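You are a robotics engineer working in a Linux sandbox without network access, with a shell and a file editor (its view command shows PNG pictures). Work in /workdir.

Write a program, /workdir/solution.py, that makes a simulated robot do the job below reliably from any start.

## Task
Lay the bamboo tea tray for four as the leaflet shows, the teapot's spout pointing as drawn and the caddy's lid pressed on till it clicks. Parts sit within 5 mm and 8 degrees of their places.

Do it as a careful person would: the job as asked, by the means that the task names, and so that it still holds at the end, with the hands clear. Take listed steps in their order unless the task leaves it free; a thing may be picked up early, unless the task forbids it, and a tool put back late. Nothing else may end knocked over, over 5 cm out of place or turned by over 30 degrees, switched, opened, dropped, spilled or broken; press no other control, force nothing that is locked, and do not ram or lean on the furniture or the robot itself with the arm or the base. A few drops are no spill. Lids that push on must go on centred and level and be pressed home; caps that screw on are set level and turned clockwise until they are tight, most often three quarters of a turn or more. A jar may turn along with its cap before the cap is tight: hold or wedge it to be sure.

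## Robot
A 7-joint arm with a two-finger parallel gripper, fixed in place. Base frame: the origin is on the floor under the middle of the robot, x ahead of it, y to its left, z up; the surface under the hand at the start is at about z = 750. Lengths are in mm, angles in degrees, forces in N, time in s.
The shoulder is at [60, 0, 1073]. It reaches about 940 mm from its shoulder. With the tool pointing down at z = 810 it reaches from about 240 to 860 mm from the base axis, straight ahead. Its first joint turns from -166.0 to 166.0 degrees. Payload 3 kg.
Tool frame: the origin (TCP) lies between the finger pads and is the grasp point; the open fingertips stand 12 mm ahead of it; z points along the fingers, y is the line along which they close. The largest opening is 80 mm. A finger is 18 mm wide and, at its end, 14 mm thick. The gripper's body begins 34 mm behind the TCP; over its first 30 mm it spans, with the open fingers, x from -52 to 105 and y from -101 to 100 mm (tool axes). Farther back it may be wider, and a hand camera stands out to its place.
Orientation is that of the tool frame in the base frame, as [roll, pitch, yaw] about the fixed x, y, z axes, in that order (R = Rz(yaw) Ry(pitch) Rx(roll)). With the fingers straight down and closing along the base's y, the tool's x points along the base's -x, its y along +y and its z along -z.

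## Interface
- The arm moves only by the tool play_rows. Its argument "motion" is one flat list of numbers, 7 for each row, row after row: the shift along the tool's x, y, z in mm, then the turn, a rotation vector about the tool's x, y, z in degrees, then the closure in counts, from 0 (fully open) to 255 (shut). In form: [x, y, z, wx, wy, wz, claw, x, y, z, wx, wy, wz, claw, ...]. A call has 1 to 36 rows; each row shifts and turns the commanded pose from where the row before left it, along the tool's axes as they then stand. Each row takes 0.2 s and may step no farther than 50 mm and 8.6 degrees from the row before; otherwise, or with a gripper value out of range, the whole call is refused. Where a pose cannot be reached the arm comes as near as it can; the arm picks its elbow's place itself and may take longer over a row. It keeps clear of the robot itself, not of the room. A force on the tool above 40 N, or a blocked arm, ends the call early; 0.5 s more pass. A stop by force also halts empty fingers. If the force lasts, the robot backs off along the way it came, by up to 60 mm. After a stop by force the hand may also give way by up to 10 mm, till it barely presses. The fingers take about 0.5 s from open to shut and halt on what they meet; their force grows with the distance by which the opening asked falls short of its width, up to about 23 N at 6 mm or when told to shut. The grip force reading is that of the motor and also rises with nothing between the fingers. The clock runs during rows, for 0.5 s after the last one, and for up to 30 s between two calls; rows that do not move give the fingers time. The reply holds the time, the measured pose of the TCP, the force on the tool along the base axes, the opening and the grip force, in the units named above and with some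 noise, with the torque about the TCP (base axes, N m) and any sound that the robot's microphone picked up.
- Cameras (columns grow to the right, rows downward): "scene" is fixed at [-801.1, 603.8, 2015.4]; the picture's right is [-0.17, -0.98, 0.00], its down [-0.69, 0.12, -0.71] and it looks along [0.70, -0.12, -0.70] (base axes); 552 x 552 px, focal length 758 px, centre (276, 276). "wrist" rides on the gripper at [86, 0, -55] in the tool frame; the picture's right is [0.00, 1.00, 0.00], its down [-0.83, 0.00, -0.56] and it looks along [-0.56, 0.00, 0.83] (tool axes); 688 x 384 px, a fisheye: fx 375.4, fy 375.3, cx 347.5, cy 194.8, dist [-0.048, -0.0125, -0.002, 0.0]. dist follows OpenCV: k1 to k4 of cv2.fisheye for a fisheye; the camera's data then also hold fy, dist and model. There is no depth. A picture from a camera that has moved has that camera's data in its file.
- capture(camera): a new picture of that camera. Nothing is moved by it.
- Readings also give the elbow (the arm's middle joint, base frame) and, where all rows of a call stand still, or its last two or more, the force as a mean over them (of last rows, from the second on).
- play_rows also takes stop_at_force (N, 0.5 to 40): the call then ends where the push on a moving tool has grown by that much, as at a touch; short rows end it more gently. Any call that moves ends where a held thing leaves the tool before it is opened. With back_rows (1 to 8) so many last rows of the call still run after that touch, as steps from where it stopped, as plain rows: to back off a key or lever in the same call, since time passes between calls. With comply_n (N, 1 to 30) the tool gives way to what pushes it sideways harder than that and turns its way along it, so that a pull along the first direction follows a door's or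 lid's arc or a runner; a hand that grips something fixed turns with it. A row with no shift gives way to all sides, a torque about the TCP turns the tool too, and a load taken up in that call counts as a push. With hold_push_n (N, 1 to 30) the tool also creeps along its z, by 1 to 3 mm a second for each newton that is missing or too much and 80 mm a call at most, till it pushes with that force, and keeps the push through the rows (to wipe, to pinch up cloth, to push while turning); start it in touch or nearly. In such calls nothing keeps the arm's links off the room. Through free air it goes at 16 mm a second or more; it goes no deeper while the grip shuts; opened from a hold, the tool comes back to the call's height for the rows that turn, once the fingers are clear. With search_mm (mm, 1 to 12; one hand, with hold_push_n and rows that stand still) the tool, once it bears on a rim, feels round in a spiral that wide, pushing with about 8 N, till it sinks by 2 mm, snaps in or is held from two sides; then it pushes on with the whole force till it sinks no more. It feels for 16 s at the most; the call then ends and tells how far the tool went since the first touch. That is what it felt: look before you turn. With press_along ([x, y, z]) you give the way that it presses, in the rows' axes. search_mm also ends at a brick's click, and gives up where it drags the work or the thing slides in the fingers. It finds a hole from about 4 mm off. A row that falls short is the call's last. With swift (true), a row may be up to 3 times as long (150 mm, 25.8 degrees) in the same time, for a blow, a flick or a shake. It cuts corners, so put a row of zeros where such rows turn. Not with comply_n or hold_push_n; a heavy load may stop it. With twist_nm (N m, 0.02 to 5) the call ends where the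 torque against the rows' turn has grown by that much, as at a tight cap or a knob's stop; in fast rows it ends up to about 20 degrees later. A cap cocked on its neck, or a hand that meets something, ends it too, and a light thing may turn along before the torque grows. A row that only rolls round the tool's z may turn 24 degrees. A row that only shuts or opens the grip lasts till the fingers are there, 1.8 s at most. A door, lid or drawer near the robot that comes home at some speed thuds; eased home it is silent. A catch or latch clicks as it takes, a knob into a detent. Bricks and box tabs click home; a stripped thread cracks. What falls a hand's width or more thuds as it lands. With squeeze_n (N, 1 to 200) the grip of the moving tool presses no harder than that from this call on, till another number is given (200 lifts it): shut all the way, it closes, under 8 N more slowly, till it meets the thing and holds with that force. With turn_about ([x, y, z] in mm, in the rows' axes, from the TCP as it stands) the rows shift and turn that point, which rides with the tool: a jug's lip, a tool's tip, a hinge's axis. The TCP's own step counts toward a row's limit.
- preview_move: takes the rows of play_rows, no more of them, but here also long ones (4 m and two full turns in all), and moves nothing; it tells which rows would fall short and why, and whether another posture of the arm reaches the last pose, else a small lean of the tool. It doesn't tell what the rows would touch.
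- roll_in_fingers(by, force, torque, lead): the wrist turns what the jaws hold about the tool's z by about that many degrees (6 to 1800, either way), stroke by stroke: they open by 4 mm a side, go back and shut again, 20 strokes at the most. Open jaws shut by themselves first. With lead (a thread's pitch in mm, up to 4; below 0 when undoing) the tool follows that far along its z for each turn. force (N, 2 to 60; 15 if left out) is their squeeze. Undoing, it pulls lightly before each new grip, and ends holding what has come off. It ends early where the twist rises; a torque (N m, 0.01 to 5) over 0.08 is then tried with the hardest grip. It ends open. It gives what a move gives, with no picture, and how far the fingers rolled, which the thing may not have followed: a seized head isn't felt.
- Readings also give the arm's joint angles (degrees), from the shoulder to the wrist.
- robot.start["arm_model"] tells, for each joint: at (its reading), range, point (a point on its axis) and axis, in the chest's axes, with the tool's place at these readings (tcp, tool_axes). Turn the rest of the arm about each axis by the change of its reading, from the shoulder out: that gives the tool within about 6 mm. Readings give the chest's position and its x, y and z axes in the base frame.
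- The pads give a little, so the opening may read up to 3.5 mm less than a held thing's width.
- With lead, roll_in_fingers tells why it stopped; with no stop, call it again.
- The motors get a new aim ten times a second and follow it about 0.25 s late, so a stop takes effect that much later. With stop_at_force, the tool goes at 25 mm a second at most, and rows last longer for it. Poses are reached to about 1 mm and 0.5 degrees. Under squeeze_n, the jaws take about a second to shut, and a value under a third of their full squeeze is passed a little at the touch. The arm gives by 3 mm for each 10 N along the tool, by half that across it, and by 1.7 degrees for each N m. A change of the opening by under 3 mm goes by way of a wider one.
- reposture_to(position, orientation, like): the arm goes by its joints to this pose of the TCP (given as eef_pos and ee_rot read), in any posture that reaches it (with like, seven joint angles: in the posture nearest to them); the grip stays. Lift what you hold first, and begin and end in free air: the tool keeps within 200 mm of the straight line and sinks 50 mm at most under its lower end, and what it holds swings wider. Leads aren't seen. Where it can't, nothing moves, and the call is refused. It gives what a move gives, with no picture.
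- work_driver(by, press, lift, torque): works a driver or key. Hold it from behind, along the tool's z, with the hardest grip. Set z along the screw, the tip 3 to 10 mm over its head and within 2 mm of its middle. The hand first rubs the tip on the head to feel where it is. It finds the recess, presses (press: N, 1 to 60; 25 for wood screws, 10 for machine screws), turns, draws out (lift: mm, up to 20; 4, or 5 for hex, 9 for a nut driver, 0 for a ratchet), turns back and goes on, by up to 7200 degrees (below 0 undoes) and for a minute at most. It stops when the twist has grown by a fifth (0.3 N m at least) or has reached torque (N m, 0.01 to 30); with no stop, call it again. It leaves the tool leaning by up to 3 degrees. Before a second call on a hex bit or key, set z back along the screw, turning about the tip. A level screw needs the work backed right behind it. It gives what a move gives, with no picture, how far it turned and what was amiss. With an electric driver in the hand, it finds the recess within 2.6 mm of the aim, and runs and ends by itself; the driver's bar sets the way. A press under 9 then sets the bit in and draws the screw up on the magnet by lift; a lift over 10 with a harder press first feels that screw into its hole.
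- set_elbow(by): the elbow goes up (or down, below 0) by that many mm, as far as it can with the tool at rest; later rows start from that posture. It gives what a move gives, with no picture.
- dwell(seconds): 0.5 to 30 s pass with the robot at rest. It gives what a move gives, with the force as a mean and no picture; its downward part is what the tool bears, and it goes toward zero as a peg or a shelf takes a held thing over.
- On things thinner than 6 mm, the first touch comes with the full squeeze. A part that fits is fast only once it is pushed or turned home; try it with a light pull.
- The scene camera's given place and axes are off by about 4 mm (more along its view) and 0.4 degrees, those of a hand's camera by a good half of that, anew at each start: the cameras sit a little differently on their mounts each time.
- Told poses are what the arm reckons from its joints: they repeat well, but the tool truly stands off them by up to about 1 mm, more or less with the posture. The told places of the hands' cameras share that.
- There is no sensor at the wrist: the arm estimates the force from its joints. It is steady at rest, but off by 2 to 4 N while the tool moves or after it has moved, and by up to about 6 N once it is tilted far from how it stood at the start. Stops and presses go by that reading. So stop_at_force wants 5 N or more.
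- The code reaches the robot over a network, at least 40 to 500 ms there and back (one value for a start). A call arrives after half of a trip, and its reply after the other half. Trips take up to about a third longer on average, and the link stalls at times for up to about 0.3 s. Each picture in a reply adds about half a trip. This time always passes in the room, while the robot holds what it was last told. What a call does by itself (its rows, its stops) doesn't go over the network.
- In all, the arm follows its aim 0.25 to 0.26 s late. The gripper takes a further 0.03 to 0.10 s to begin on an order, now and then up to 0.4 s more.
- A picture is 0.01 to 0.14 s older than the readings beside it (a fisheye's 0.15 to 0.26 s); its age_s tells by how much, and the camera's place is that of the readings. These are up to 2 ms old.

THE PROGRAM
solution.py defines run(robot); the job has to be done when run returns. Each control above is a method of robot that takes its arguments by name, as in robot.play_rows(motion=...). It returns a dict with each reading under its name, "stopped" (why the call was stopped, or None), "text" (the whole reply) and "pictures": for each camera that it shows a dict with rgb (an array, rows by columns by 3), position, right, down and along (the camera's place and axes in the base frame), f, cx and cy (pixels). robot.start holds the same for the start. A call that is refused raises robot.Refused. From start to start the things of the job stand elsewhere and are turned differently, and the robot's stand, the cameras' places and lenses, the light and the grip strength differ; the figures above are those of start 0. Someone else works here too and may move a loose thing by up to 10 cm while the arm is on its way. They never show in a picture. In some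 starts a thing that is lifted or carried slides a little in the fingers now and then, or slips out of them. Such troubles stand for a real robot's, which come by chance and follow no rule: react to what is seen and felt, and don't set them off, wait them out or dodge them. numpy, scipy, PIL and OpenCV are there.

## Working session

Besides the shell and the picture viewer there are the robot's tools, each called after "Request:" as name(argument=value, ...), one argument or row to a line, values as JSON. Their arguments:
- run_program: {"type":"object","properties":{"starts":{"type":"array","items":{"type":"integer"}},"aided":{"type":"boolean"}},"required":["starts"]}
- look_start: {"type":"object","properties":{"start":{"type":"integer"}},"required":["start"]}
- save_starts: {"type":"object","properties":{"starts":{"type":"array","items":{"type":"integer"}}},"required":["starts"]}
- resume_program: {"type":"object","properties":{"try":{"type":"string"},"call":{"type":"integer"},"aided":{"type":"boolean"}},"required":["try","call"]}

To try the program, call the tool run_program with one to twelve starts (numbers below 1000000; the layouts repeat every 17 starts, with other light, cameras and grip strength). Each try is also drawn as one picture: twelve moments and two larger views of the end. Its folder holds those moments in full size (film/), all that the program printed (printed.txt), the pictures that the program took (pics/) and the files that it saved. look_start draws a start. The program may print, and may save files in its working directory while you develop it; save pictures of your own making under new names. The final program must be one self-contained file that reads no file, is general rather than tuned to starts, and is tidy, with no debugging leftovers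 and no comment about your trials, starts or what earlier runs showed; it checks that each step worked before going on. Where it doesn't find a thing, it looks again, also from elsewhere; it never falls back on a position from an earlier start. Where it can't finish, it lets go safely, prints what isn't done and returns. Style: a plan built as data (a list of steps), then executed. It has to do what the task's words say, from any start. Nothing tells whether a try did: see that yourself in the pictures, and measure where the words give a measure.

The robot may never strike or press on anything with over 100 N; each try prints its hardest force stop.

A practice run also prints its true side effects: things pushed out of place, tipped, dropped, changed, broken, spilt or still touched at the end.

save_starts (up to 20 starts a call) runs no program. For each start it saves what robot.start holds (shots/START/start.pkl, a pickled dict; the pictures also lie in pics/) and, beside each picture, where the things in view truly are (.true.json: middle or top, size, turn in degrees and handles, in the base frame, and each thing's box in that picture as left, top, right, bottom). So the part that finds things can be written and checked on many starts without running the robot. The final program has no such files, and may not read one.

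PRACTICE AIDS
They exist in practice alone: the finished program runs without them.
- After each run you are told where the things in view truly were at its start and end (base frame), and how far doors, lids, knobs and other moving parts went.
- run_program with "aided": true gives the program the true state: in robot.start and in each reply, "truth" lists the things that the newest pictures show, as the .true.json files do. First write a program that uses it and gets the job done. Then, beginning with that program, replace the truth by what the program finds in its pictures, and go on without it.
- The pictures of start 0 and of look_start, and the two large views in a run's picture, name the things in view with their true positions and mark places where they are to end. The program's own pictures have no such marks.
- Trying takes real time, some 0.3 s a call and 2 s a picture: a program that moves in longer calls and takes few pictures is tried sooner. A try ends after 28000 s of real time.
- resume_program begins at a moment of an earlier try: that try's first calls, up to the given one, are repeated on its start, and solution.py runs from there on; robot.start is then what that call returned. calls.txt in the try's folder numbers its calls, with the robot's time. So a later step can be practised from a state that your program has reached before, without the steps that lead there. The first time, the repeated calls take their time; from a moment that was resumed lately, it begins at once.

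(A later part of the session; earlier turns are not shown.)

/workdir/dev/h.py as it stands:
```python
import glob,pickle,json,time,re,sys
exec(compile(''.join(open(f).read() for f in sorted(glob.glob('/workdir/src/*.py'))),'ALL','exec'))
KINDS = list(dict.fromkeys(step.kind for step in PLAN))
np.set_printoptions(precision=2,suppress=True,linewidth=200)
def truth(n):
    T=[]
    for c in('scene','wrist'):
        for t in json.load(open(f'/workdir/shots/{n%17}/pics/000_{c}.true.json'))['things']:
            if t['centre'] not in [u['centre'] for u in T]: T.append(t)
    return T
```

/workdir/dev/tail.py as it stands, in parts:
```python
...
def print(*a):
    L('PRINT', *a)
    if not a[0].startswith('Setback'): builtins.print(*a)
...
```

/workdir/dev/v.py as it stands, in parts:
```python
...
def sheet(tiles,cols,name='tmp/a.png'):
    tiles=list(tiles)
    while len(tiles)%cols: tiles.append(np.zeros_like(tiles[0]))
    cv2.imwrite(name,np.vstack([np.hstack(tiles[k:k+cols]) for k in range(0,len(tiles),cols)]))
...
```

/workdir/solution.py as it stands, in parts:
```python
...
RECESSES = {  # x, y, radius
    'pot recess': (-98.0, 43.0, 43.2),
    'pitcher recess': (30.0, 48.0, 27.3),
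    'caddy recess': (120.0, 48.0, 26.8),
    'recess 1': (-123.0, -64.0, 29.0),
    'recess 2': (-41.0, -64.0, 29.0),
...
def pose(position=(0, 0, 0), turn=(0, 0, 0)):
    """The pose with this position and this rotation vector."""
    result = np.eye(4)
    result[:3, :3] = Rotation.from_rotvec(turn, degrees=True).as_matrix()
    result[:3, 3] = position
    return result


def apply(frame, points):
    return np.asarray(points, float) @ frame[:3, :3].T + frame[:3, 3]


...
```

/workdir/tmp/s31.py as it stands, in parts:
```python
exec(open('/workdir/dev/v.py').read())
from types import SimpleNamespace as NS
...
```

Request:
run_program(
  starts=[264681,339601,116647,805216,442964,535214,174365,102082,75818,23782,449106,613786],
)

```text
start 264681: the program ran to its end; ended at 614 s after 339 calls; force stops 0; side effects: none; picture: runs/020_start264681/film.png
truly, at the start (base frame, mm): bamboo tea tray middle [452.0, 429.0, 766.0], turned -45.0 degrees; pot dish middle [167.0, 509.0, 762.0], turned -45.0 degrees; teapot middle [10.0, 666.0, 778.0], turned -137.0 degrees; infuser middle [69.0, 801.0, 773.0], turned 121.0 degrees; teapot lid middle [65.0, 552.0, 769.0], turned 78.0 degrees; tea pitcher middle [222.0, 784.0, 785.0], turned 12.0 degrees; tea strainer middle [294.0, 725.0, 764.0], turned 127.0 degrees; tea caddy middle [779.0, 322.0, 781.0], turned 135.0 degrees; coaster middle [354.0, 276.0, 756.0], turned -49.0 degrees; tea cup middle [619.0, 270.0, 771.0], turned -39.0 degrees; coaster middle [408.0, 220.0, 756.0], turned 54.0 degrees; coaster middle [718.0, 7.0, 756.0], turned -155.0 degrees; tea cup middle [649.0, 69.0, 771.0], turned -117.0 degrees; coaster middle [611.0, 164.0, 760.0], turned 138.0 degrees; tea cup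 middle [680.0, 350.0, 771.0], turned -91.0 degrees; caddy lid middle [318.0, 619.0, 761.0], turned 36.0 degrees
truly, at the end (base frame, mm): bamboo tea tray middle [452.0, 429.0, 766.0], turned -45.0 degrees; pot dish middle [412.0, 529.0, 786.0], turned -71.0 degrees; teapot middle [414.0, 528.0, 811.0], turned -45.0 degrees; infuser middle [412.0, 528.0, 827.0], turned 86.0 degrees; teapot lid middle [413.0, 529.0, 858.0], turned 43.0 degrees; tea pitcher middle [506.0, 441.0, 809.0], turned -13.0 degrees; tea strainer middle [507.0, 442.0, 842.0], turned 122.0 degrees; tea caddy middle [572.0, 379.0, 809.0], turned 150.0 degrees; coaster middle [320.0, 470.0, 784.0], turned 6.0 degrees; tea cup middle [320.0, 472.0, 804.0], turned -34.0 degrees; coaster middle [378.0, 412.0, 784.0], turned 99.0 degrees; tea cup middle [378.0, 413.0, 804.0], turned -89.0 degrees; coaster middle [494.0, 297.0, 784.0], turned -120.0 degrees; tea cup middle [436.0, 355.0, 804.0], turned -82.0 degrees; coaster middle [436.0, 354.0, 784.0], turned 133.0 degrees; tea cup middle [493.0, 297.0, 804.0], turned 5.0 degrees
The tray is laid for four.

start 339601: the program ran to its end; ended at 670 s after 358 calls; force stops 0; side effects: none; picture: runs/020_start339601/film.png
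truly, at the start (base frame, mm): bamboo tea tray middle [573.0, 84.0, 766.0], turned -90.0 degrees; pot dish middle [428.0, 342.0, 762.0], turned -90.0 degrees; teapot middle [528.0, 442.0, 782.0], turned -90.0 degrees; infuser middle [389.0, 501.0, 777.0], turned 127.0 degrees; teapot lid middle [528.0, 639.0, 765.0], turned -163.0 degrees; tea pitcher middle [738.0, 484.0, 781.0], turned 160.0 degrees; tea strainer middle [637.0, 553.0, 761.0], turned 160.0 degrees; tea caddy middle [658.0, -318.0, 785.0], turned -90.0 degrees; coaster middle [392.0, 214.0, 756.0], turned 138.0 degrees; tea cup middle [596.0, -416.0, 767.0], turned -24.0 degrees; coaster middle [423.0, -235.0, 760.0], turned 127.0 degrees; tea cup middle [761.0, -344.0, 767.0], turned 83.0 degrees; tea cup middle [541.0, -234.0, 771.0], turned -62.0 degrees; coaster middle [371.0, -38.0, 756.0], turned -18.0 degrees; tea cup middle [678.0, -225.0, 771.0], turned -164.0 degrees; caddy lid middle [624.0, 385.0, 761.0], turned -84.0 degrees
truly, at the end (base frame, mm): bamboo tea tray middle [573.0, 84.0, 766.0], turned -90.0 degrees; pot dish middle [615.0, 182.0, 786.0], turned -111.0 degrees; teapot middle [615.0, 181.0, 811.0], turned -90.0 degrees; infuser middle [616.0, 182.0, 827.0], turned 88.0 degrees; teapot lid middle [617.0, 182.0, 858.0], turned 167.0 degrees; tea pitcher middle [621.0, 53.0, 809.0], turned -50.0 degrees; tea strainer middle [622.0, 53.0, 842.0], turned 81.0 degrees; tea caddy middle [623.0, -36.0, 809.0], turned -61.0 degrees; coaster middle [510.0, 207.0, 784.0], turned 128.0 degrees; tea cup middle [509.0, 207.0, 804.0], turned 36.0 degrees; coaster middle [510.0, 43.0, 784.0], turned -173.0 degrees; tea cup middle [509.0, 126.0, 804.0], turned 123.0 degrees; coaster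 middle [510.0, -39.0, 784.0], turned -87.0 degrees; tea cup middle [509.0, 43.0, 804.0], turned -32.0 degrees; coaster middle [509.0, 126.0, 784.0], turned -38.0 degrees; tea cup middle [509.0, -39.0, 804.0], turned -144.0 degrees
Setback: the caddy has just been moved.
The tray is laid for four.

start 116647: the program ran to its end; ended at 817 s after 396 calls; force stops 0; side effects: none; picture: runs/020_start116647/film.png
truly, at the start (base frame, mm): bamboo tea tray middle [310.0, 429.0, 766.0], turned -45.0 degrees; pot dish middle [16.0, 529.0, 762.0], turned 135.0 degrees; teapot middle [-122.0, 729.0, 778.0], turned -2.0 degrees; infuser middle [83.0, 655.0, 777.0], turned 72.0 degrees; teapot lid middle [126.0, 351.0, 765.0], turned -75.0 degrees; tea pitcher middle [25.0, 828.0, 781.0], turned -6.0 degrees; tea strainer middle [224.0, 769.0, 760.0], turned 102.0 degrees; tea caddy middle [634.0, 243.0, 785.0], turned 60.0 degrees; coaster middle [545.0, 190.0, 760.0], turned 33.0 degrees; tea cup middle [684.0, 314.0, 767.0], turned 53.0 degrees; coaster middle [278.0, 216.0, 756.0], turned -93.0 degrees; tea cup middle [503.0, 289.0, 771.0], turned -115.0 degrees; coaster middle [415.0, 104.0, 760.0], turned 126.0 degrees; tea cup middle [464.0, 222.0, 771.0], turned 113.0 degrees; coaster middle [641.0, 32.0, 756.0], turned 94.0 degrees; tea cup middle [461.0, 498.0, 767.0], turned -31.0 degrees
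truly, at the end (base frame, mm): bamboo tea tray middle [310.0, 429.0, 766.0], turned -45.0 degrees; pot dish middle [272.0, 529.0, 786.0], turned 101.0 degrees; teapot middle [273.0, 529.0, 811.0], turned -45.0 degrees; infuser middle [271.0, 529.0, 827.0], turned 47.0 degrees; teapot lid middle [272.0, 530.0, 858.0], turned -90.0 degrees; tea pitcher middle [366.0, 442.0, 809.0], turned 159.0 degrees; tea strainer middle [367.0, 443.0, 842.0], turned 87.0 degrees; tea caddy middle [430.0, 379.0, 809.0], turned 85.0 degrees; coaster middle [295.0, 355.0, 784.0], turned 18.0 degrees; tea cup middle [178.0, 471.0, 804.0], turned 88.0 degrees; coaster middle [179.0, 471.0, 784.0], turned -57.0 degrees; tea cup middle [236.0, 414.0, 804.0], turned -49.0 degrees; coaster middle [237.0, 414.0, 784.0], turned -179.0 degrees; tea cup middle [294.0, 356.0, 804.0], turned 138.0 degrees; coaster middle [352.0, 297.0, 784.0], turned 179.0 degrees; tea cup middle [352.0, 297.0, 804.0], turned -56.0 degrees
Setback: the pot dish slipped out.
Setback: the arm was stopped on its way (stopped in row 10: the held thing left the tool; the commanded pose is now the measured one).
The tray is laid for four.

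start 805216: the program ran to its end; ended at 717 s after 369 calls; force stops 0; side effects: none; picture: runs/020_start805216/film.png
truly, at the start (base frame, mm): bamboo tea tray middle [523.0, -16.0, 766.0], turned -90.0 degrees; pot dish middle [378.0, 242.0, 762.0], turned -90.0 degrees; teapot middle [478.0, 342.0, 782.0], turned -90.0 degrees; infuser middle [469.0, 504.0, 773.0], turned 93.0 degrees; teapot lid middle [483.0, 219.0, 769.0], turned -90.0 degrees; tea pitcher middle [623.0, 392.0, 785.0], turned 119.0 degrees; tea strainer middle [783.0, 239.0, 760.0], turned 66.0 degrees; tea caddy middle [601.0, -377.0, 785.0], turned -94.0 degrees; coaster middle [342.0, 21.0, 756.0], turned 56.0 degrees; tea cup middle [709.0, -480.0, 767.0], turned -159.0 degrees; coaster middle [359.0, -360.0, 760.0], turned 159.0 degrees; tea cup middle [600.0, -233.0, 771.0], turned 6.0 degrees; coaster middle [443.0, -252.0, 760.0], turned 111.0 degrees; tea cup middle [490.0, -416.0, 771.0], turned -50.0 degrees; coaster middle [306.0, -79.0, 756.0], turned -9.0 degrees; tea cup middle [692.0, -401.0, 767.0], turned 11.0 degrees
truly, at the end (base frame, mm): bamboo tea tray middle [523.0, -16.0, 766.0], turned -90.0 degrees; pot dish middle [566.0, 82.0, 786.0], turned -111.0 degrees; teapot middle [566.0, 81.0, 811.0], turned -90.0 degrees; infuser middle [566.0, 83.0, 827.0], turned 53.0 degrees; teapot lid middle [567.0, 82.0, 858.0], turned -100.0 degrees; tea pitcher middle [570.0, -46.0, 809.0], turned 79.0 degrees; tea strainer middle [571.0, -46.0, 842.0], turned 106.0 degrees; tea caddy middle [573.0, -137.0, 809.0], turned -72.0 degrees; coaster middle [460.0, 108.0, 784.0], turned 46.0 degrees; tea cup middle [459.0, 108.0, 804.0], turned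 -109.0 degrees; coaster middle [460.0, -139.0, 784.0], turned 129.0 degrees; tea cup middle [459.0, 25.0, 804.0], turned 119.0 degrees; coaster middle [459.0, -57.0, 784.0], turned 151.0 degrees; tea cup middle [459.0, -57.0, 804.0], turned -10.0 degrees; coaster middle [460.0, 25.0, 784.0], turned 1.0 degrees; tea cup middle [459.0, -138.0, 804.0], turned 21.0 degrees
Setback: the arm was stopped on its way (stopped in row 7: the held thing left the tool; the commanded pose is now the measured one).
The tray is laid for four.

start 442964: the program ran to its end; ended at 738 s after 364 calls; force stops 0; side effects: none; picture: runs/020_start442964/film.png
truly, at the start (base frame, mm): bamboo tea tray middle [443.0, 487.0, 766.0], turned -44.0 degrees; pot dish middle [240.0, 390.0, 758.0], turned 3.0 degrees; teapot middle [100.0, 607.0, 782.0], turned -59.0 degrees; infuser middle [15.0, 781.0, 773.0], turned -10.0 degrees; teapot lid middle [251.0, 621.0, 769.0], turned -58.0 degrees; tea pitcher middle [272.0, 848.0, 781.0], turned -111.0 degrees; tea strainer middle [224.0, 728.0, 764.0], turned -156.0 degrees; tea caddy middle [790.0, 128.0, 781.0], turned 117.0 degrees; coaster middle [539.0, 212.0, 760.0], turned -20.0 degrees; tea cup middle [732.0, 198.0, 771.0], turned 82.0 degrees; coaster middle [618.0, 154.0, 760.0], turned -49.0 degrees; tea cup middle [641.0, 347.0, 771.0], turned 100.0 degrees; coaster middle [584.0, 64.0, 760.0], turned -45.0 degrees; tea cup middle [669.0, 1.0, 767.0], turned -62.0 degrees; coaster middle [340.0, 317.0, 756.0], turned 145.0 degrees; tea cup middle [759.0, 367.0, 767.0], turned -144.0 degrees
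truly, at the end (base frame, mm): bamboo tea tray middle [443.0, 487.0, 766.0], turned -44.0 degrees; pot dish middle [403.0, 585.0, 786.0], turned 30.0 degrees; teapot middle [403.0, 585.0, 811.0], turned -45.0 degrees; infuser middle [402.0, 586.0, 827.0], turned -44.0 degrees; teapot lid middle [403.0, 586.0, 858.0], turned -61.0 degrees; tea pitcher middle [498.0, 501.0, 809.0], turned 35.0 degrees; tea strainer middle [499.0, 502.0, 842.0], turned -180.0 degrees; tea caddy middle [562.0, 439.0, 809.0], turned 153.0 degrees; coaster middle [370.0, 470.0, 784.0], turned 36.0 degrees; tea cup middle [310.0, 526.0, 804.0], turned 128.0 degrees; coaster middle [428.0, 412.0, 784.0], turned -52.0 degrees; tea cup middle [369.0, 470.0, 804.0], turned 157.0 degrees; coaster middle [488.0, 355.0, 784.0], turned -39.0 degrees; tea cup middle [428.0, 413.0, 804.0], turned -16.0 degrees; coaster middle [310.0, 526.0, 784.0], turned 161.0 degrees; tea cup middle [487.0, 355.0, 804.0], turned -138.0 degrees
Setback: the caddy lid has just been moved.
The tray is laid for four.

start 535214: the program ran to its end; ended at 632 s after 344 calls; force stops 0; side effects: none; picture: runs/020_start535214/film.png
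truly, at the start (base frame, mm): bamboo tea tray middle [601.0, 79.0, 766.0], turned -92.0 degrees; pot dish middle [423.0, 335.0, 762.0], turned -87.0 degrees; teapot middle [494.0, 593.0, 778.0], turned -91.0 degrees; infuser middle [376.0, 486.0, 777.0], turned 40.0 degrees; teapot lid middle [527.0, 405.0, 769.0], turned -71.0 degrees; tea pitcher middle [620.0, 436.0, 785.0], turned 168.0 degrees; tea strainer middle [745.0, 512.0, 760.0], turned 80.0 degrees; tea caddy middle [612.0, -300.0, 785.0], turned -122.0 degrees; coaster middle [397.0, 107.0, 756.0], turned -51.0 degrees; tea cup middle [821.0, -384.0, 767.0], turned 17.0 degrees; coaster middle [492.0, -191.0, 760.0], turned 159.0 degrees; tea cup middle [745.0, -208.0, 767.0], turned 25.0 degrees; coaster middle [400.0, -37.0, 756.0], turned -92.0 degrees; tea cup middle [489.0, -303.0, 771.0], turned -18.0 degrees; coaster middle [524.0, -434.0, 756.0], turned -133.0 degrees; tea cup middle [582.0, -166.0, 771.0], turned -126.0 degrees
truly, at the end (base frame, mm): bamboo tea tray middle [602.0, 79.0, 766.0], turned -92.0 degrees; pot dish middle [649.0, 175.0, 786.0], turned -119.0 degrees; teapot middle [649.0, 175.0, 811.0], turned -92.0 degrees; infuser middle [649.0, 177.0, 827.0], turned -2.0 degrees; teapot lid middle [649.0, 176.0, 858.0], turned -93.0 degrees; tea pitcher middle [649.0, 48.0, 809.0], turned 136.0 degrees; tea strainer middle [650.0, 48.0, 842.0], turned -131.0 degrees; tea caddy middle [647.0, -41.0, 809.0], turned -95.0 degrees; coaster middle [542.0, 204.0, 784.0], turned -43.0 degrees; tea cup middle [543.0, 206.0, 804.0], turned -131.0 degrees; coaster middle [536.0, 41.0, 784.0], turned 147.0 degrees; tea cup middle [539.0, 122.0, 804.0], turned 52.0 degrees; coaster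 middle [539.0, 122.0, 784.0], turned -54.0 degrees; tea cup middle [536.0, 41.0, 804.0], turned 25.0 degrees; coaster middle [533.0, -40.0, 784.0], turned -125.0 degrees; tea cup middle [533.0, -40.0, 804.0], turned -108.0 degrees
The tray is laid for four.

start 174365: the program ran to its end; ended at 644 s after 341 calls; force stops 0; side effects: none; picture: runs/020_start174365/film.png
truly, at the start (base frame, mm): bamboo tea tray middle [623.0, 134.0, 766.0], turned -90.0 degrees; pot dish middle [469.0, 419.0, 762.0], turned -72.0 degrees; teapot middle [578.0, 492.0, 782.0], turned -90.0 degrees; infuser middle [555.0, 616.0, 773.0], turned 106.0 degrees; teapot lid middle [651.0, 359.0, 769.0], turned -67.0 degrees; tea pitcher middle [698.0, 458.0, 785.0], turned 126.0 degrees; tea strainer middle [659.0, 655.0, 760.0], turned 77.0 degrees; tea caddy middle [714.0, -384.0, 781.0], turned -85.0 degrees; coaster middle [437.0, 36.0, 756.0], turned 27.0 degrees; tea cup middle [621.0, -288.0, 771.0], turned -163.0 degrees; coaster middle [520.0, -94.0, 760.0], turned 176.0 degrees; tea cup middle [664.0, -91.0, 771.0], turned 129.0 degrees; coaster middle [431.0, -340.0, 756.0], turned -180.0 degrees; tea cup middle [621.0, -386.0, 767.0], turned -166.0 degrees; coaster middle [555.0, -202.0, 760.0], turned -13.0 degrees; tea cup middle [775.0, -47.0, 767.0], turned -88.0 degrees
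truly, at the end (base frame, mm): bamboo tea tray middle [623.0, 134.0, 766.0], turned -90.0 degrees; pot dish middle [666.0, 232.0, 786.0], turned -92.0 degrees; teapot middle [667.0, 232.0, 811.0], turned -91.0 degrees; infuser middle [668.0, 233.0, 827.0], turned 76.0 degrees; teapot lid middle [668.0, 233.0, 858.0], turned -97.0 degrees; tea pitcher middle [670.0, 104.0, 809.0], turned 96.0 degrees; tea strainer middle [670.0, 104.0, 842.0], turned -143.0 degrees; tea caddy middle [673.0, 14.0, 809.0], turned -55.0 degrees; coaster middle [559.0, 257.0, 784.0], turned 47.0 degrees; tea cup middle [559.0, 256.0, 804.0], turned -103.0 degrees; coaster middle [560.0, 175.0, 784.0], turned -63.0 degrees; tea cup middle [559.0, 175.0, 804.0], turned -151.0 degrees; coaster middle [559.0, 10.0, 784.0], turned -59.0 degrees; tea cup middle [559.0, 92.0, 804.0], turned -126.0 degrees; coaster middle [559.0, 93.0, 784.0], turned -23.0 degrees; tea cup middle [559.0, 11.0, 804.0], turned -88.0 degrees
The tray is laid for four.

start 102082: the program ran to its end; ended at 725 s after 367 calls; force stops 0; side effects: none; picture: runs/020_start102082/film.png
truly, at the start (base frame, mm): bamboo tea tray middle [487.0, 394.0, 766.0], turned -45.0 degrees; pot dish middle [202.0, 474.0, 762.0], turned -45.0 degrees; teapot middle [202.0, 616.0, 782.0], turned -45.0 degrees; infuser middle [296.0, 517.0, 777.0], turned 78.0 degrees; teapot lid middle [151.0, 773.0, 765.0], turned -142.0 degrees; tea pitcher middle [386.0, 739.0, 781.0], turned 40.0 degrees; tea strainer middle [341.0, 620.0, 764.0], turned -4.0 degrees; tea caddy middle [803.0, 194.0, 785.0], turned 152.0 degrees; coaster middle [598.0, 181.0, 760.0], turned -133.0 degrees; tea cup middle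 [733.0, 231.0, 771.0], turned 51.0 degrees; coaster middle [527.0, 99.0, 760.0], turned -56.0 degrees; tea cup middle [712.0, 312.0, 771.0], turned -127.0 degrees; coaster middle [702.0, 79.0, 760.0], turned 48.0 degrees; tea cup middle [387.0, 224.0, 767.0], turned -109.0 degrees; coaster middle [778.0, -38.0, 756.0], turned -116.0 degrees; tea cup middle [885.0, 104.0, 767.0], turned 89.0 degrees
truly, at the end (base frame, mm): bamboo tea tray middle [487.0, 394.0, 766.0], turned -45.0 degrees; pot dish middle [448.0, 494.0, 786.0], turned -71.0 degrees; teapot middle [449.0, 493.0, 811.0], turned -45.0 degrees; infuser middle [449.0, 495.0, 827.0], turned 69.0 degrees; teapot lid middle [449.0, 495.0, 858.0], turned -177.0 degrees; tea pitcher middle [541.0, 407.0, 809.0], turned 36.0 degrees; tea strainer middle [542.0, 407.0, 842.0], turned -38.0 degrees; tea caddy middle [607.0, 344.0, 809.0], turned 167.0 degrees; coaster middle [355.0, 436.0, 784.0], turned -18.0 degrees; tea cup middle [355.0, 436.0, 804.0], turned 86.0 degrees; coaster middle [414.0, 378.0, 784.0], turned -51.0 degrees; tea cup middle [413.0, 378.0, 804.0], turned -31.0 degrees; coaster middle [472.0, 320.0, 784.0], turned 43.0 degrees; tea cup middle [471.0, 319.0, 804.0], turned -104.0 degrees; coaster middle [529.0, 262.0, 784.0], turned -121.0 degrees; tea cup middle [528.0, 262.0, 804.0], turned -76.0 degrees
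Setback: the pitcher has just been moved.
The tray is laid for four.

start 75818: the program ran to its end; ended at 614 s after 339 calls; force stops 0; side effects: none; picture: runs/020_start75818/film.png
truly, at the start (base frame, mm): bamboo tea tray middle [487.0, 323.0, 766.0], turned -45.0 degrees; pot dish middle [202.0, 403.0, 762.0], turned -45.0 degrees; teapot middle [186.0, 592.0, 782.0], turned -36.0 degrees; infuser middle [104.0, 513.0, 777.0], turned -30.0 degrees; teapot lid middle [293.0, 461.0, 769.0], turned -45.0 degrees; tea pitcher middle [492.0, 654.0, 781.0], turned 115.0 degrees; tea strainer middle [237.0, 780.0, 760.0], turned 24.0 degrees; tea caddy middle [745.0, 116.0, 785.0], turned 65.0 degrees; coaster middle [464.0, 112.0, 756.0], turned -105.0 degrees; tea cup middle [824.0, 3.0, 767.0], turned -85.0 degrees; coaster middle [597.0, -20.0, 760.0], turned -45.0 degrees; tea cup middle [819.0, 245.0, 767.0], turned 144.0 degrees; coaster middle [761.0, -116.0, 756.0], turned -118.0 degrees; tea cup middle [720.0, -35.0, 771.0], turned -53.0 degrees; coaster middle [351.0, 197.0, 756.0], turned -154.0 degrees; tea cup middle [712.0, 200.0, 771.0], turned 150.0 degrees
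truly, at the end (base frame, mm): bamboo tea tray middle [487.0, 323.0, 766.0], turned -45.0 degrees; pot dish middle [448.0, 423.0, 786.0], turned -71.0 degrees; teapot middle [449.0, 422.0, 811.0], turned -45.0 degrees; infuser middle [449.0, 424.0, 827.0], turned -66.0 degrees; teapot lid middle [448.0, 423.0, 858.0], turned -60.0 degrees; tea pitcher middle [542.0, 336.0, 809.0], turned 119.0 degrees; tea strainer middle [543.0, 336.0, 842.0], turned -21.0 degrees; tea caddy middle [608.0, 273.0, 809.0], turned 81.0 degrees; coaster middle [413.0, 307.0, 784.0], turned -99.0 degrees; tea cup middle [356.0, 366.0, 804.0], turned -30.0 degrees; coaster middle [471.0, 249.0, 784.0], turned -70.0 degrees; tea cup middle [413.0, 308.0, 804.0], turned 169.0 degrees; coaster middle [529.0, 191.0, 784.0], turned -113.0 degrees; tea cup middle [470.0, 249.0, 804.0], turned -17.0 degrees; coaster middle [355.0, 365.0, 784.0], turned -139.0 degrees; tea cup middle [529.0, 192.0, 804.0], turned 155.0 degrees
The tray is laid for four.

start 23782: the program ran to its end; ended at 788 s after 367 calls; force stops 0; side effects: none; picture: runs/020_start23782/film.png
truly, at the start (base frame, mm): bamboo tea tray middle [381.0, 359.0, 766.0], turned -45.0 degrees; pot dish middle [146.0, 330.0, 758.0], turned -112.0 degrees; teapot middle [100.0, 576.0, 782.0], turned 127.0 degrees; infuser middle [0.0, 491.0, 777.0], turned 40.0 degrees; teapot lid middle [187.0, 496.0, 769.0], turned -45.0 degrees; tea pitcher middle [160.0, 645.0, 785.0], turned 138.0 degrees; tea strainer middle [247.0, 748.0, 760.0], turned 32.0 degrees; tea caddy middle [785.0, 49.0, 781.0], turned -126.0 degrees; coaster middle [415.0, 59.0, 760.0], turned -44.0 degrees; tea cup middle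 [671.0, 95.0, 771.0], turned 72.0 degrees; coaster middle [614.0, -129.0, 756.0], turned -165.0 degrees; tea cup middle [802.0, 179.0, 767.0], turned -133.0 degrees; coaster middle [533.0, -54.0, 760.0], turned -44.0 degrees; tea cup middle [593.0, -6.0, 771.0], turned 157.0 degrees; coaster middle [515.0, 96.0, 760.0], turned 71.0 degrees; tea cup middle [610.0, 245.0, 771.0], turned -34.0 degrees
truly, at the end (base frame, mm): bamboo tea tray middle [381.0, 359.0, 766.0], turned -45.0 degrees; pot dish middle [342.0, 458.0, 786.0], turned -86.0 degrees; teapot middle [344.0, 457.0, 811.0], turned -45.0 degrees; infuser middle [343.0, 459.0, 827.0], turned 6.0 degrees; teapot lid middle [343.0, 460.0, 858.0], turned -50.0 degrees; tea pitcher middle [436.0, 371.0, 809.0], turned 103.0 degrees; tea strainer middle [437.0, 372.0, 842.0], turned -3.0 degrees; tea caddy middle [501.0, 308.0, 809.0], turned -101.0 degrees; coaster middle [248.0, 401.0, 784.0], turned 11.0 degrees; tea cup middle [249.0, 401.0, 804.0], turned 127.0 degrees; coaster middle [423.0, 226.0, 784.0], turned -140.0 degrees; tea cup middle [307.0, 342.0, 804.0], turned -97.0 degrees; coaster middle [365.0, 285.0, 784.0], turned -28.0 degrees; tea cup middle [365.0, 284.0, 804.0], turned -158.0 degrees; coaster middle [307.0, 342.0, 784.0], turned 126.0 degrees; tea cup middle [423.0, 227.0, 804.0], turned 29.0 degrees
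Setback: the yellow cup has just been moved.
The tray is laid for four.

start 449106: the program ran to its end; ended at 640 s after 339 calls; force stops 0; side effects: none; picture: runs/020_start449106/film.png
truly, at the start (base frame, mm): bamboo tea tray middle [416.0, 394.0, 766.0], turned -45.0 degrees; pot dish middle [149.0, 369.0, 758.0], turned 176.0 degrees; teapot middle [118.0, 621.0, 782.0], turned -48.0 degrees; infuser middle [23.0, 570.0, 777.0], turned -48.0 degrees; teapot lid middle [82.0, 465.0, 769.0], turned 33.0 degrees; tea pitcher middle [326.0, 727.0, 781.0], turned 149.0 degrees; tea strainer middle [221.0, 666.0, 764.0], turned -153.0 degrees; tea caddy middle [804.0, 256.0, 781.0], turned -58.0 degrees; coaster middle [272.0, 271.0, 756.0], turned 28.0 degrees; tea cup middle [730.0, 306.0, 767.0], turned -131.0 degrees; coaster middle [665.0, 71.0, 760.0], turned -130.0 degrees; tea cup middle [588.0, 229.0, 771.0], turned -45.0 degrees; coaster middle [360.0, 171.0, 756.0], turned -156.0 degrees; tea cup middle [706.0, 132.0, 771.0], turned -139.0 degrees; coaster middle [517.0, 42.0, 760.0], turned 81.0 degrees; tea cup middle [813.0, 68.0, 767.0], turned 46.0 degrees
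truly, at the end (base frame, mm): bamboo tea tray middle [417.0, 394.0, 766.0], turned -45.0 degrees; pot dish middle [378.0, 494.0, 786.0], turned -159.0 degrees; teapot middle [379.0, 494.0, 811.0], turned -45.0 degrees; infuser middle [378.0, 495.0, 827.0], turned -93.0 degrees; teapot lid middle [378.0, 496.0, 858.0], turned -2.0 degrees; tea pitcher middle [472.0, 406.0, 809.0], turned 145.0 degrees; tea strainer middle [473.0, 407.0, 842.0], turned 172.0 degrees; tea caddy middle [536.0, 344.0, 809.0], turned -43.0 degrees; coaster middle [285.0, 436.0, 784.0], turned 43.0 degrees; tea cup middle [284.0, 435.0, 804.0], turned -96.0 degrees; coaster middle [458.0, 262.0, 784.0], turned -66.0 degrees; tea cup middle [343.0, 378.0, 804.0], turned -50.0 degrees; coaster middle [342.0, 377.0, 784.0], turned -112.0 degrees; tea cup middle [401.0, 320.0, 804.0], turned -114.0 degrees; coaster middle [401.0, 319.0, 784.0], turned 56.0 degrees; tea cup middle [459.0, 261.0, 804.0], turned 81.0 degrees
The tray is laid for four.

start 613786: the program ran to its end; ended at 672 s after 369 calls; force stops 0; side effects: none; picture: runs/020_start613786/film.png
truly, at the start (base frame, mm): bamboo tea tray middle [477.0, 443.0, 766.0], turned -45.0 degrees; pot dish middle [139.0, 525.0, 762.0], turned -52.0 degrees; teapot middle [166.0, 651.0, 782.0], turned -45.0 degrees; infuser middle [83.0, 758.0, 773.0], turned 111.0 degrees; teapot lid middle [232.0, 385.0, 765.0], turned -80.0 degrees; tea pitcher middle [252.0, 707.0, 785.0], turned -173.0 degrees; tea strainer middle [404.0, 752.0, 760.0], turned -54.0 degrees; tea caddy middle [790.0, 347.0, 781.0], turned -87.0 degrees; coaster middle [765.0, 46.0, 756.0], turned -145.0 degrees; tea cup middle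 [734.0, 255.0, 771.0], turned -132.0 degrees; coaster middle [503.0, 157.0, 760.0], turned 28.0 degrees; tea cup middle [789.0, 212.0, 771.0], turned -39.0 degrees; coaster middle [369.0, 273.0, 756.0], turned -65.0 degrees; tea cup middle [624.0, 29.0, 771.0], turned -49.0 degrees; coaster middle [616.0, 190.0, 760.0], turned 49.0 degrees; tea cup middle [656.0, 282.0, 771.0], turned -117.0 degrees
truly, at the end (base frame, mm): bamboo tea tray middle [477.0, 443.0, 766.0], turned -45.0 degrees; pot dish middle [437.0, 542.0, 786.0], turned -67.0 degrees; teapot middle [438.0, 542.0, 811.0], turned -44.0 degrees; infuser middle [437.0, 543.0, 827.0], turned 76.0 degrees; teapot lid middle [438.0, 544.0, 858.0], turned -95.0 degrees; tea pitcher middle [532.0, 456.0, 809.0], turned 152.0 degrees; tea strainer middle [532.0, 457.0, 842.0], turned 159.0 degrees; tea caddy middle [598.0, 394.0, 809.0], turned -92.0 degrees; coaster middle [520.0, 312.0, 784.0], turned -130.0 degrees; tea cup middle [345.0, 485.0, 804.0], turned -77.0 degrees; coaster middle [403.0, 427.0, 784.0], turned 94.0 degrees; tea cup middle [403.0, 426.0, 804.0], turned -4.0 degrees; coaster middle [345.0, 484.0, 784.0], turned -51.0 degrees; tea cup middle [460.0, 369.0, 804.0], turned 3.0 degrees; coaster middle [462.0, 369.0, 784.0], turned 34.0 degrees; tea cup middle [520.0, 311.0, 804.0], turned -71.0 degrees
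truly, parts that move: pizza box left front ear turns from 90 (shut) to 0 (open) degrees: -0 at the start, -0 to -0 on the way, -0 at the end; pizza box left side turns from 90 (shut) to 0 (open) degrees: 0 at the start, 0 to 0 on the way, 0 at the end
Setback: the arm was stopped on its way (stopped in row 23: the held thing left the tool; the commanded pose is now the measured one).
The tray is laid for four.
```

```bash
cd /workdir && cat > tmp/s32.py <<'EOF'
exec(open('/workdir/dev/v.py').read())
D='''264681 452 429 -45 -45 412 529 414 528 412 528 413 529 506 441 507 442 572 379 320 470 320 472 378 412 378 413 494 297 436 355 436 354 493 297
339601 573 84 -90 -90 615 182 615 181 616 182 617 182 621 53 622 53 623 -36 510 207 509 207 510 43 509 126 510 -39 509 43 509 126 509 -39
116647 310 429 -45 -45 272 529 273 529 271 529 272 530 366 442 367 443 430 379 295 355 178 471 179 471 236 414 237 414 294 356 352 297 352 297
805216 523 -16 -90 -90 566 82 566 81 566 83 567 82 570 -46 571 -46 573 -137 460 108 459 108 460 -139 459 25 459 -57 459 -57 460 25 459 -138
442964 443 487 -44 -45 403 585 403 585 402 586 403 586 498 501 499 502 562 439 370 470 310 526 428 412 369 470 488 355 428 413 310 526 487 355
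535214 602 79 -92 -92 649 175 649 175 649 177 649 176 649 48 650 48 647 -41 542 204 543 206 536 41 539 122 539 122 536 41 533 -40 533 -40
174365 623 134 -90 -91 666 232 667 232 668 233 668 233 670 104 670 104 673 14 559 257 559 256 560 175 559 175 559 10 559 92 559 93 559 11
102082 487 394 -45 -45 448 494 449 493 449 495 449 495 541 407 542 407 607 344 355 436 355 436 414 378 413 378 472 320 471 319 529 262 528 262
75818 487 323 -45 -45 448 423 449 422 449 424 448 423 542 336 543 336 608 273 413 307 356 366 471 249 413 308 529 191 470 249 355 365 529 192
23782 381 359 -45 -45 342 458 344 457 343 459 343 460 436 371 437 372 501 308 248 401 249 401 423 226 307 342 365 285 365 284 307 342 423 227
449106 417 394 -45 -45 378 494 379 494 378 495 378 496 472 406 473 407 536 344 285 436 284 435 458 262 343 378 342 377 401 320 401 319 459 261
613786 477 443 -45 -44 437 542 438 542 437 543 438 544 532 456 532 457 598 394 520 312 345 485 403 427 403 426 345 484 460 369 462 369 520 311'''
T=[]
for l in D.split('\n'):
    n,x,y,yaw,pot,*p=map(int,l.split());tray=pose((x,y,782),(0,0,yaw));rec=apply(tray,[(a,b,0) for a,b,_ in RECESSES.values()])[:,:2]
    print(n,'worst mm',np.linalg.norm(np.reshape(p,(-1,1,2))-rec,axis=2).min(1).max().round(1),'spout',pot-yaw,end=' | ')
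    f=sorted(glob.glob(f'runs/020_start{n}/pics/*_wrist.png'),key=lambda f:int(f.split('/')[-1].split('_')[0]))[-1]
    im=cv2.imread(f)[:330,70:520][::-1,::-1];im=cv2.resize((255*(im/255.)**0.7).astype(np.uint8),None,fx=.75,fy=.75,interpolation=cv2.INTER_AREA);cv2.putText(im,str(n),(3,240),0,0.5,(0,0,255),1);T.append(im)
sheet(T,4)
EOF
python3 tmp/s32.py; md5sum solution.py runs/020_start23782/solution.py
```

```text
264681 worst mm 1.5 spout 0 | 339601 worst mm 2.0 spout 0 | 116647 worst mm 2.2 spout 0 | 805216 worst mm 2.2 spout 0 | 442964 worst mm 1.7 spout -1 | 535214 worst mm 2.0 spout 0 | 174365 worst mm 2.2 spout -1 | 102082 worst mm 1.6 spout 0 | 75818 worst mm 2.4 spout 0 | 23782 worst mm 2.5 spout 0 | 449106 worst mm 2.3 spout 0 | 613786 worst mm 2.9 spout 1 | 9bf62863e534e5e2d67b5c6cc1d1ef48  solution.py
9bf62863e534e5e2d67b5c6cc1d1ef48  runs/020_start23782/solution.py
```

View /workdir/tmp/a.png

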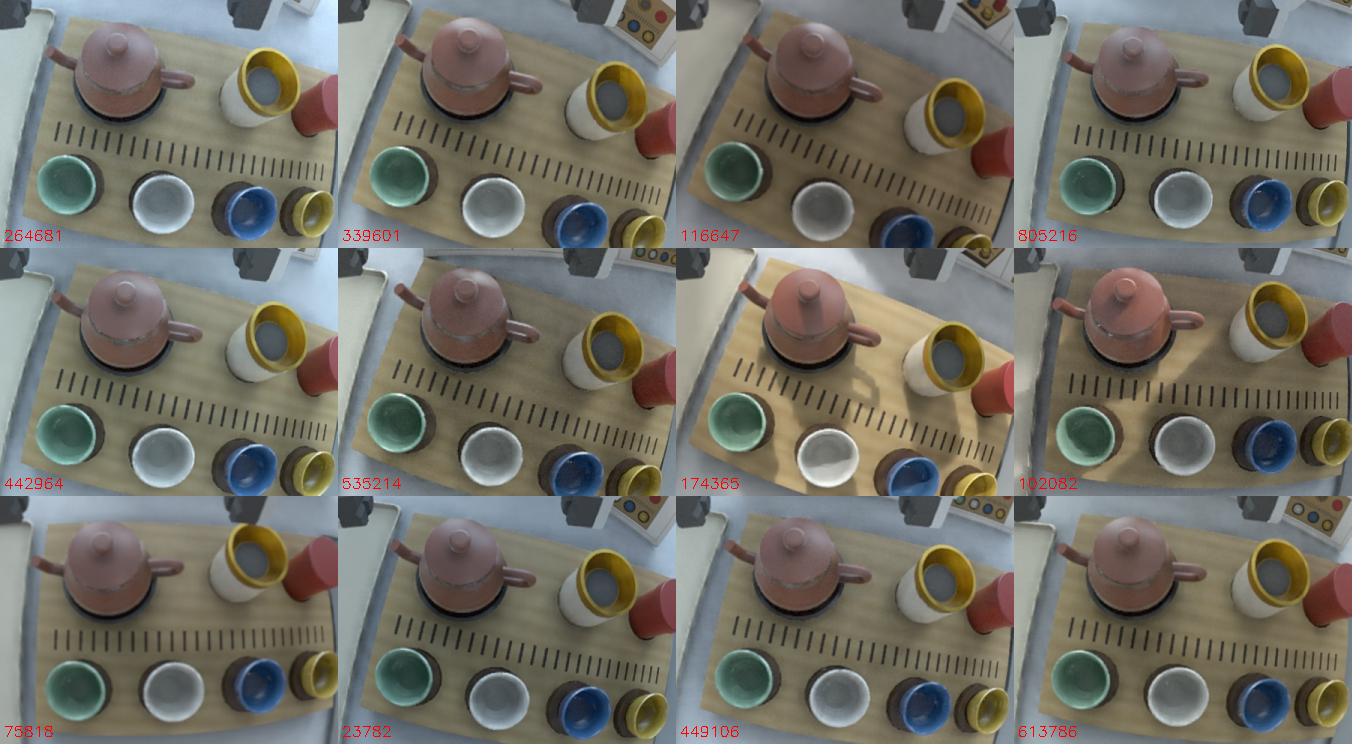

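Request:
run_program(
  starts=[324090,67256,248953,581406,599614],
)

```text
start 324090: the program ran to its end; ended at 632 s after 341 calls; force stops 0; side effects: none; picture: runs/021_start324090/film.png
truly, at the start (base frame, mm): bamboo tea tray middle [526.0, 134.0, 766.0], turned -91.0 degrees; pot dish middle [378.0, 392.0, 762.0], turned -90.0 degrees; teapot middle [478.0, 492.0, 782.0], turned -90.0 degrees; infuser middle [452.0, 629.0, 773.0], turned 143.0 degrees; teapot lid middle [483.0, 369.0, 769.0], turned -90.0 degrees; tea pitcher middle [637.0, 644.0, 781.0], turned -31.0 degrees; tea strainer middle [687.0, 536.0, 760.0], turned 119.0 degrees; tea caddy middle [578.0, -200.0, 785.0], turned -57.0 degrees; coaster middle [350.0, 14.0, 756.0], turned 118.0 degrees; tea cup middle [751.0, -368.0, 767.0], turned 72.0 degrees; coaster middle [474.0, -152.0, 760.0], turned 60.0 degrees; tea cup middle [573.0, -87.0, 771.0], turned -7.0 degrees; coaster middle [430.0, -363.0, 756.0], turned 41.0 degrees; tea cup middle [448.0, -263.0, 771.0], turned 39.0 degrees; coaster middle [385.0, -101.0, 760.0], turned -177.0 degrees; tea cup middle [550.0, -360.0, 767.0], turned -155.0 degrees
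truly, at the end (base frame, mm): bamboo tea tray middle [526.0, 134.0, 766.0], turned -91.0 degrees; pot dish middle [570.0, 232.0, 786.0], turned -112.0 degrees; teapot middle [569.0, 231.0, 811.0], turned -90.0 degrees; infuser middle [570.0, 231.0, 827.0], turned 112.0 degrees; teapot lid middle [571.0, 232.0, 858.0], turned -120.0 degrees; tea pitcher middle [573.0, 104.0, 809.0], turned 118.0 degrees; tea strainer middle [574.0, 104.0, 842.0], turned -61.0 degrees; tea caddy middle [574.0, 14.0, 809.0], turned -38.0 degrees; coaster middle [464.0, 258.0, 784.0], turned 147.0 degrees; tea cup middle [463.0, 257.0, 804.0], turned 131.0 degrees; coaster middle [461.0, 94.0, 784.0], turned 49.0 degrees; tea cup middle [461.0, 176.0, 804.0], turned 60.0 degrees; coaster middle [461.0, 12.0, 784.0], turned 61.0 degrees; tea cup middle [461.0, 94.0, 804.0], turned 88.0 degrees; coaster middle [462.0, 176.0, 784.0], turned -68.0 degrees; tea cup middle [460.0, 12.0, 804.0], turned -115.0 degrees
The tray is laid for four.

start 67256: the program ran to its end; ended at 584 s after 339 calls; force stops 0; side effects: none; picture: runs/021_start67256/film.png
truly, at the start (base frame, mm): bamboo tea tray middle [623.0, 84.0, 766.0], turned -90.0 degrees; pot dish middle [478.0, 342.0, 762.0], turned -90.0 degrees; teapot middle [578.0, 442.0, 782.0], turned -90.0 degrees; infuser middle [580.0, 620.0, 773.0], turned -146.0 degrees; teapot lid middle [474.0, 441.0, 769.0], turned 95.0 degrees; tea pitcher middle [676.0, 450.0, 785.0], turned 137.0 degrees; tea strainer middle [698.0, 342.0, 764.0], turned -19.0 degrees; tea caddy middle [806.0, -246.0, 781.0], turned -168.0 degrees; coaster middle [639.0, -149.0, 760.0], turned -41.0 degrees; tea cup middle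 [803.0, -76.0, 767.0], turned 103.0 degrees; coaster middle [458.0, -54.0, 756.0], turned -143.0 degrees; tea cup middle [794.0, -171.0, 767.0], turned -99.0 degrees; coaster middle [487.0, -425.0, 756.0], turned -153.0 degrees; tea cup middle [565.0, -295.0, 771.0], turned 138.0 degrees; coaster middle [448.0, 44.0, 756.0], turned 138.0 degrees; tea cup middle [654.0, -232.0, 771.0], turned 109.0 degrees
truly, at the end (base frame, mm): bamboo tea tray middle [623.0, 84.0, 766.0], turned -90.0 degrees; pot dish middle [666.0, 182.0, 786.0], turned -112.0 degrees; teapot middle [667.0, 181.0, 811.0], turned -90.0 degrees; infuser middle [666.0, 184.0, 827.0], turned 174.0 degrees; teapot lid middle [668.0, 183.0, 858.0], turned 65.0 degrees; tea pitcher middle [670.0, 54.0, 809.0], turned 107.0 degrees; tea strainer middle [671.0, 55.0, 842.0], turned -39.0 degrees; tea caddy middle [672.0, -36.0, 809.0], turned -149.0 degrees; coaster middle [559.0, 43.0, 784.0], turned -156.0 degrees; tea cup middle [559.0, 207.0, 804.0], turned 123.0 degrees; coaster middle [560.0, 124.0, 784.0], turned -133.0 degrees; tea cup middle [560.0, 125.0, 804.0], turned -69.0 degrees; coaster middle [560.0, -39.0, 784.0], turned -73.0 degrees; tea cup middle [559.0, 43.0, 804.0], turned 168.0 degrees; coaster middle [559.0, 207.0, 784.0], turned 158.0 degrees; tea cup middle [559.0, -39.0, 804.0], turned 129.0 degrees
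The tray is laid for four.

start 248953: the program ran to its end; ended at 621 s after 342 calls; force stops 0; side effects: none; picture: runs/021_start248953/film.png
truly, at the start (base frame, mm): bamboo tea tray middle [416.0, 394.0, 766.0], turned -45.0 degrees; pot dish middle [160.0, 486.0, 762.0], turned -153.0 degrees; teapot middle [40.0, 580.0, 782.0], turned 144.0 degrees; infuser middle [60.0, 792.0, 773.0], turned -70.0 degrees; teapot lid middle [239.0, 560.0, 769.0], turned -148.0 degrees; tea pitcher middle [139.0, 845.0, 781.0], turned 47.0 degrees; tea strainer middle [241.0, 671.0, 764.0], turned -45.0 degrees; tea caddy middle [657.0, 173.0, 785.0], turned 126.0 degrees; coaster middle [281.0, 276.0, 756.0], turned -27.0 degrees; tea cup middle [789.0, 281.0, 767.0], turned -66.0 degrees; coaster middle [767.0, 30.0, 756.0], turned 38.0 degrees; tea cup middle [602.0, 264.0, 771.0], turned -172.0 degrees; coaster middle [386.0, 172.0, 756.0], turned 122.0 degrees; tea cup middle [543.0, 27.0, 771.0], turned 146.0 degrees; coaster middle [691.0, -116.0, 756.0], turned 11.0 degrees; tea cup middle [839.0, 123.0, 767.0], turned -170.0 degrees
truly, at the end (base frame, mm): bamboo tea tray middle [417.0, 394.0, 766.0], turned -45.0 degrees; pot dish middle [378.0, 493.0, 786.0], turned 142.0 degrees; teapot middle [380.0, 491.0, 811.0], turned -45.0 degrees; infuser middle [379.0, 493.0, 827.0], turned -105.0 degrees; teapot lid middle [379.0, 494.0, 858.0], turned -133.0 degrees; tea pitcher middle [472.0, 406.0, 809.0], turned -169.0 degrees; tea strainer middle [472.0, 407.0, 842.0], turned -80.0 degrees; tea caddy middle [537.0, 343.0, 809.0], turned 151.0 degrees; coaster middle [284.0, 436.0, 784.0], turned -22.0 degrees; tea cup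 middle [284.0, 435.0, 804.0], turned -21.0 degrees; coaster middle [400.0, 320.0, 784.0], turned 43.0 degrees; tea cup middle [342.0, 377.0, 804.0], turned -118.0 degrees; coaster middle [342.0, 378.0, 784.0], turned 177.0 degrees; tea cup middle [400.0, 320.0, 804.0], turned -169.0 degrees; coaster middle [459.0, 261.0, 784.0], turned 15.0 degrees; tea cup middle [458.0, 262.0, 804.0], turned -145.0 degrees
The tray is laid for four.

start 581406: the program ran to its end; ended at 783 s after 393 calls; force stops 0; side effects: none; picture: runs/021_start581406/film.png
truly, at the start (base frame, mm): bamboo tea tray middle [416.0, 394.0, 766.0], turned -45.0 degrees; pot dish middle [131.0, 474.0, 762.0], turned -45.0 degrees; teapot middle [-26.0, 666.0, 778.0], turned 171.0 degrees; infuser middle [42.0, 535.0, 777.0], turned 155.0 degrees; teapot lid middle [175.0, 378.0, 765.0], turned 84.0 degrees; tea pitcher middle [181.0, 643.0, 785.0], turned 7.0 degrees; tea strainer middle [259.0, 793.0, 760.0], turned 146.0 degrees; tea caddy middle [779.0, 59.0, 781.0], turned -133.0 degrees; coaster middle [272.0, 282.0, 756.0], turned -20.0 degrees; tea cup middle [909.0, 171.0, 767.0], turned -107.0 degrees; coaster middle [373.0, 187.0, 756.0], turned 176.0 degrees; tea cup middle [802.0, 261.0, 767.0], turned -92.0 degrees; coaster middle [584.0, -7.0, 760.0], turned -45.0 degrees; tea cup middle [660.0, 200.0, 771.0], turned 94.0 degrees; coaster middle [729.0, -8.0, 756.0], turned 54.0 degrees; tea cup middle [619.0, 282.0, 771.0], turned 69.0 degrees
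truly, at the end (base frame, mm): bamboo tea tray middle [416.0, 394.0, 766.0], turned -45.0 degrees; pot dish middle [377.0, 494.0, 786.0], turned -60.0 degrees; teapot middle [379.0, 492.0, 811.0], turned -45.0 degrees; infuser middle [379.0, 493.0, 827.0], turned 121.0 degrees; teapot lid middle [379.0, 494.0, 858.0], turned 69.0 degrees; tea pitcher middle [471.0, 406.0, 809.0], turned -28.0 degrees; tea strainer middle [472.0, 406.0, 842.0], turned 113.0 degrees; tea caddy middle [537.0, 343.0, 809.0], turned -103.0 degrees; coaster middle [284.0, 436.0, 784.0], turned -5.0 degrees; tea cup middle [285.0, 436.0, 804.0], turned -151.0 degrees; coaster middle [342.0, 378.0, 784.0], turned -139.0 degrees; tea cup middle [343.0, 378.0, 804.0], turned -63.0 degrees; coaster middle [401.0, 320.0, 784.0], turned -40.0 degrees; tea cup middle [400.0, 319.0, 804.0], turned 118.0 degrees; coaster middle [458.0, 262.0, 784.0], turned 50.0 degrees; tea cup middle [459.0, 262.0, 804.0], turned 31.0 degrees
Setback: the arm was stopped on its way (stopped in row 7: the held thing left the tool; the commanded pose is now the measured one).
The tray is laid for four.

start 599614: the program ran to its end; ended at 796 s after 385 calls; force stops 0; side effects: none; picture: runs/021_start599614/film.png
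truly, at the start (base frame, mm): bamboo tea tray middle [580.0, 74.0, 766.0], turned -90.0 degrees; pot dish middle [387.0, 89.0, 758.0], turned 173.0 degrees; teapot middle [528.0, 442.0, 782.0], turned -90.0 degrees; infuser middle [504.0, 563.0, 773.0], turned -106.0 degrees; teapot lid middle [395.0, 369.0, 769.0], turned 112.0 degrees; tea pitcher middle [623.0, 401.0, 785.0], turned -46.0 degrees; tea strainer middle [735.0, 492.0, 760.0], turned -152.0 degrees; tea caddy middle [658.0, -318.0, 785.0], turned -90.0 degrees; coaster middle [471.0, -417.0, 756.0], turned 177.0 degrees; tea cup middle [836.0, -322.0, 767.0], turned -137.0 degrees; coaster middle [580.0, -330.0, 760.0], turned 159.0 degrees; tea cup middle [633.0, -156.0, 771.0], turned -107.0 degrees; coaster middle [408.0, -236.0, 760.0], turned 101.0 degrees; tea cup middle [592.0, -240.0, 771.0], turned 94.0 degrees; coaster middle [514.0, -253.0, 760.0], turned -89.0 degrees; tea cup middle [758.0, -284.0, 767.0], turned -90.0 degrees
truly, at the end (base frame, mm): bamboo tea tray middle [580.0, 74.0, 766.0], turned -90.0 degrees; pot dish middle [623.0, 172.0, 786.0], turned 173.0 degrees; teapot middle [624.0, 172.0, 811.0], turned -90.0 degrees; infuser middle [623.0, 173.0, 827.0], turned -147.0 degrees; teapot lid middle [625.0, 173.0, 858.0], turned 82.0 degrees; tea pitcher middle [628.0, 44.0, 809.0], turned -75.0 degrees; tea strainer middle [629.0, 44.0, 842.0], turned 28.0 degrees; tea caddy middle [630.0, -45.0, 809.0], turned -60.0 degrees; coaster middle [516.0, -49.0, 784.0], turned -173.0 degrees; tea cup middle [516.0, 198.0, 804.0], turned 103.0 degrees; coaster middle [516.0, 34.0, 784.0], turned -151.0 degrees; tea cup middle [516.0, 115.0, 804.0], turned -59.0 degrees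; coaster middle [515.0, 197.0, 784.0], turned 141.0 degrees; tea cup middle [515.0, 34.0, 804.0], turned 127.0 degrees; coaster middle [516.0, 115.0, 784.0], turned -29.0 degrees; tea cup middle [516.0, -49.0, 804.0], turned -70.0 degrees
Setback: the arm was stopped on its way (stopped in row 7: the held thing left the tool; the commanded pose is now the measured one).
Setback: the blue cup has just been moved.
The tray is laid for four.
```

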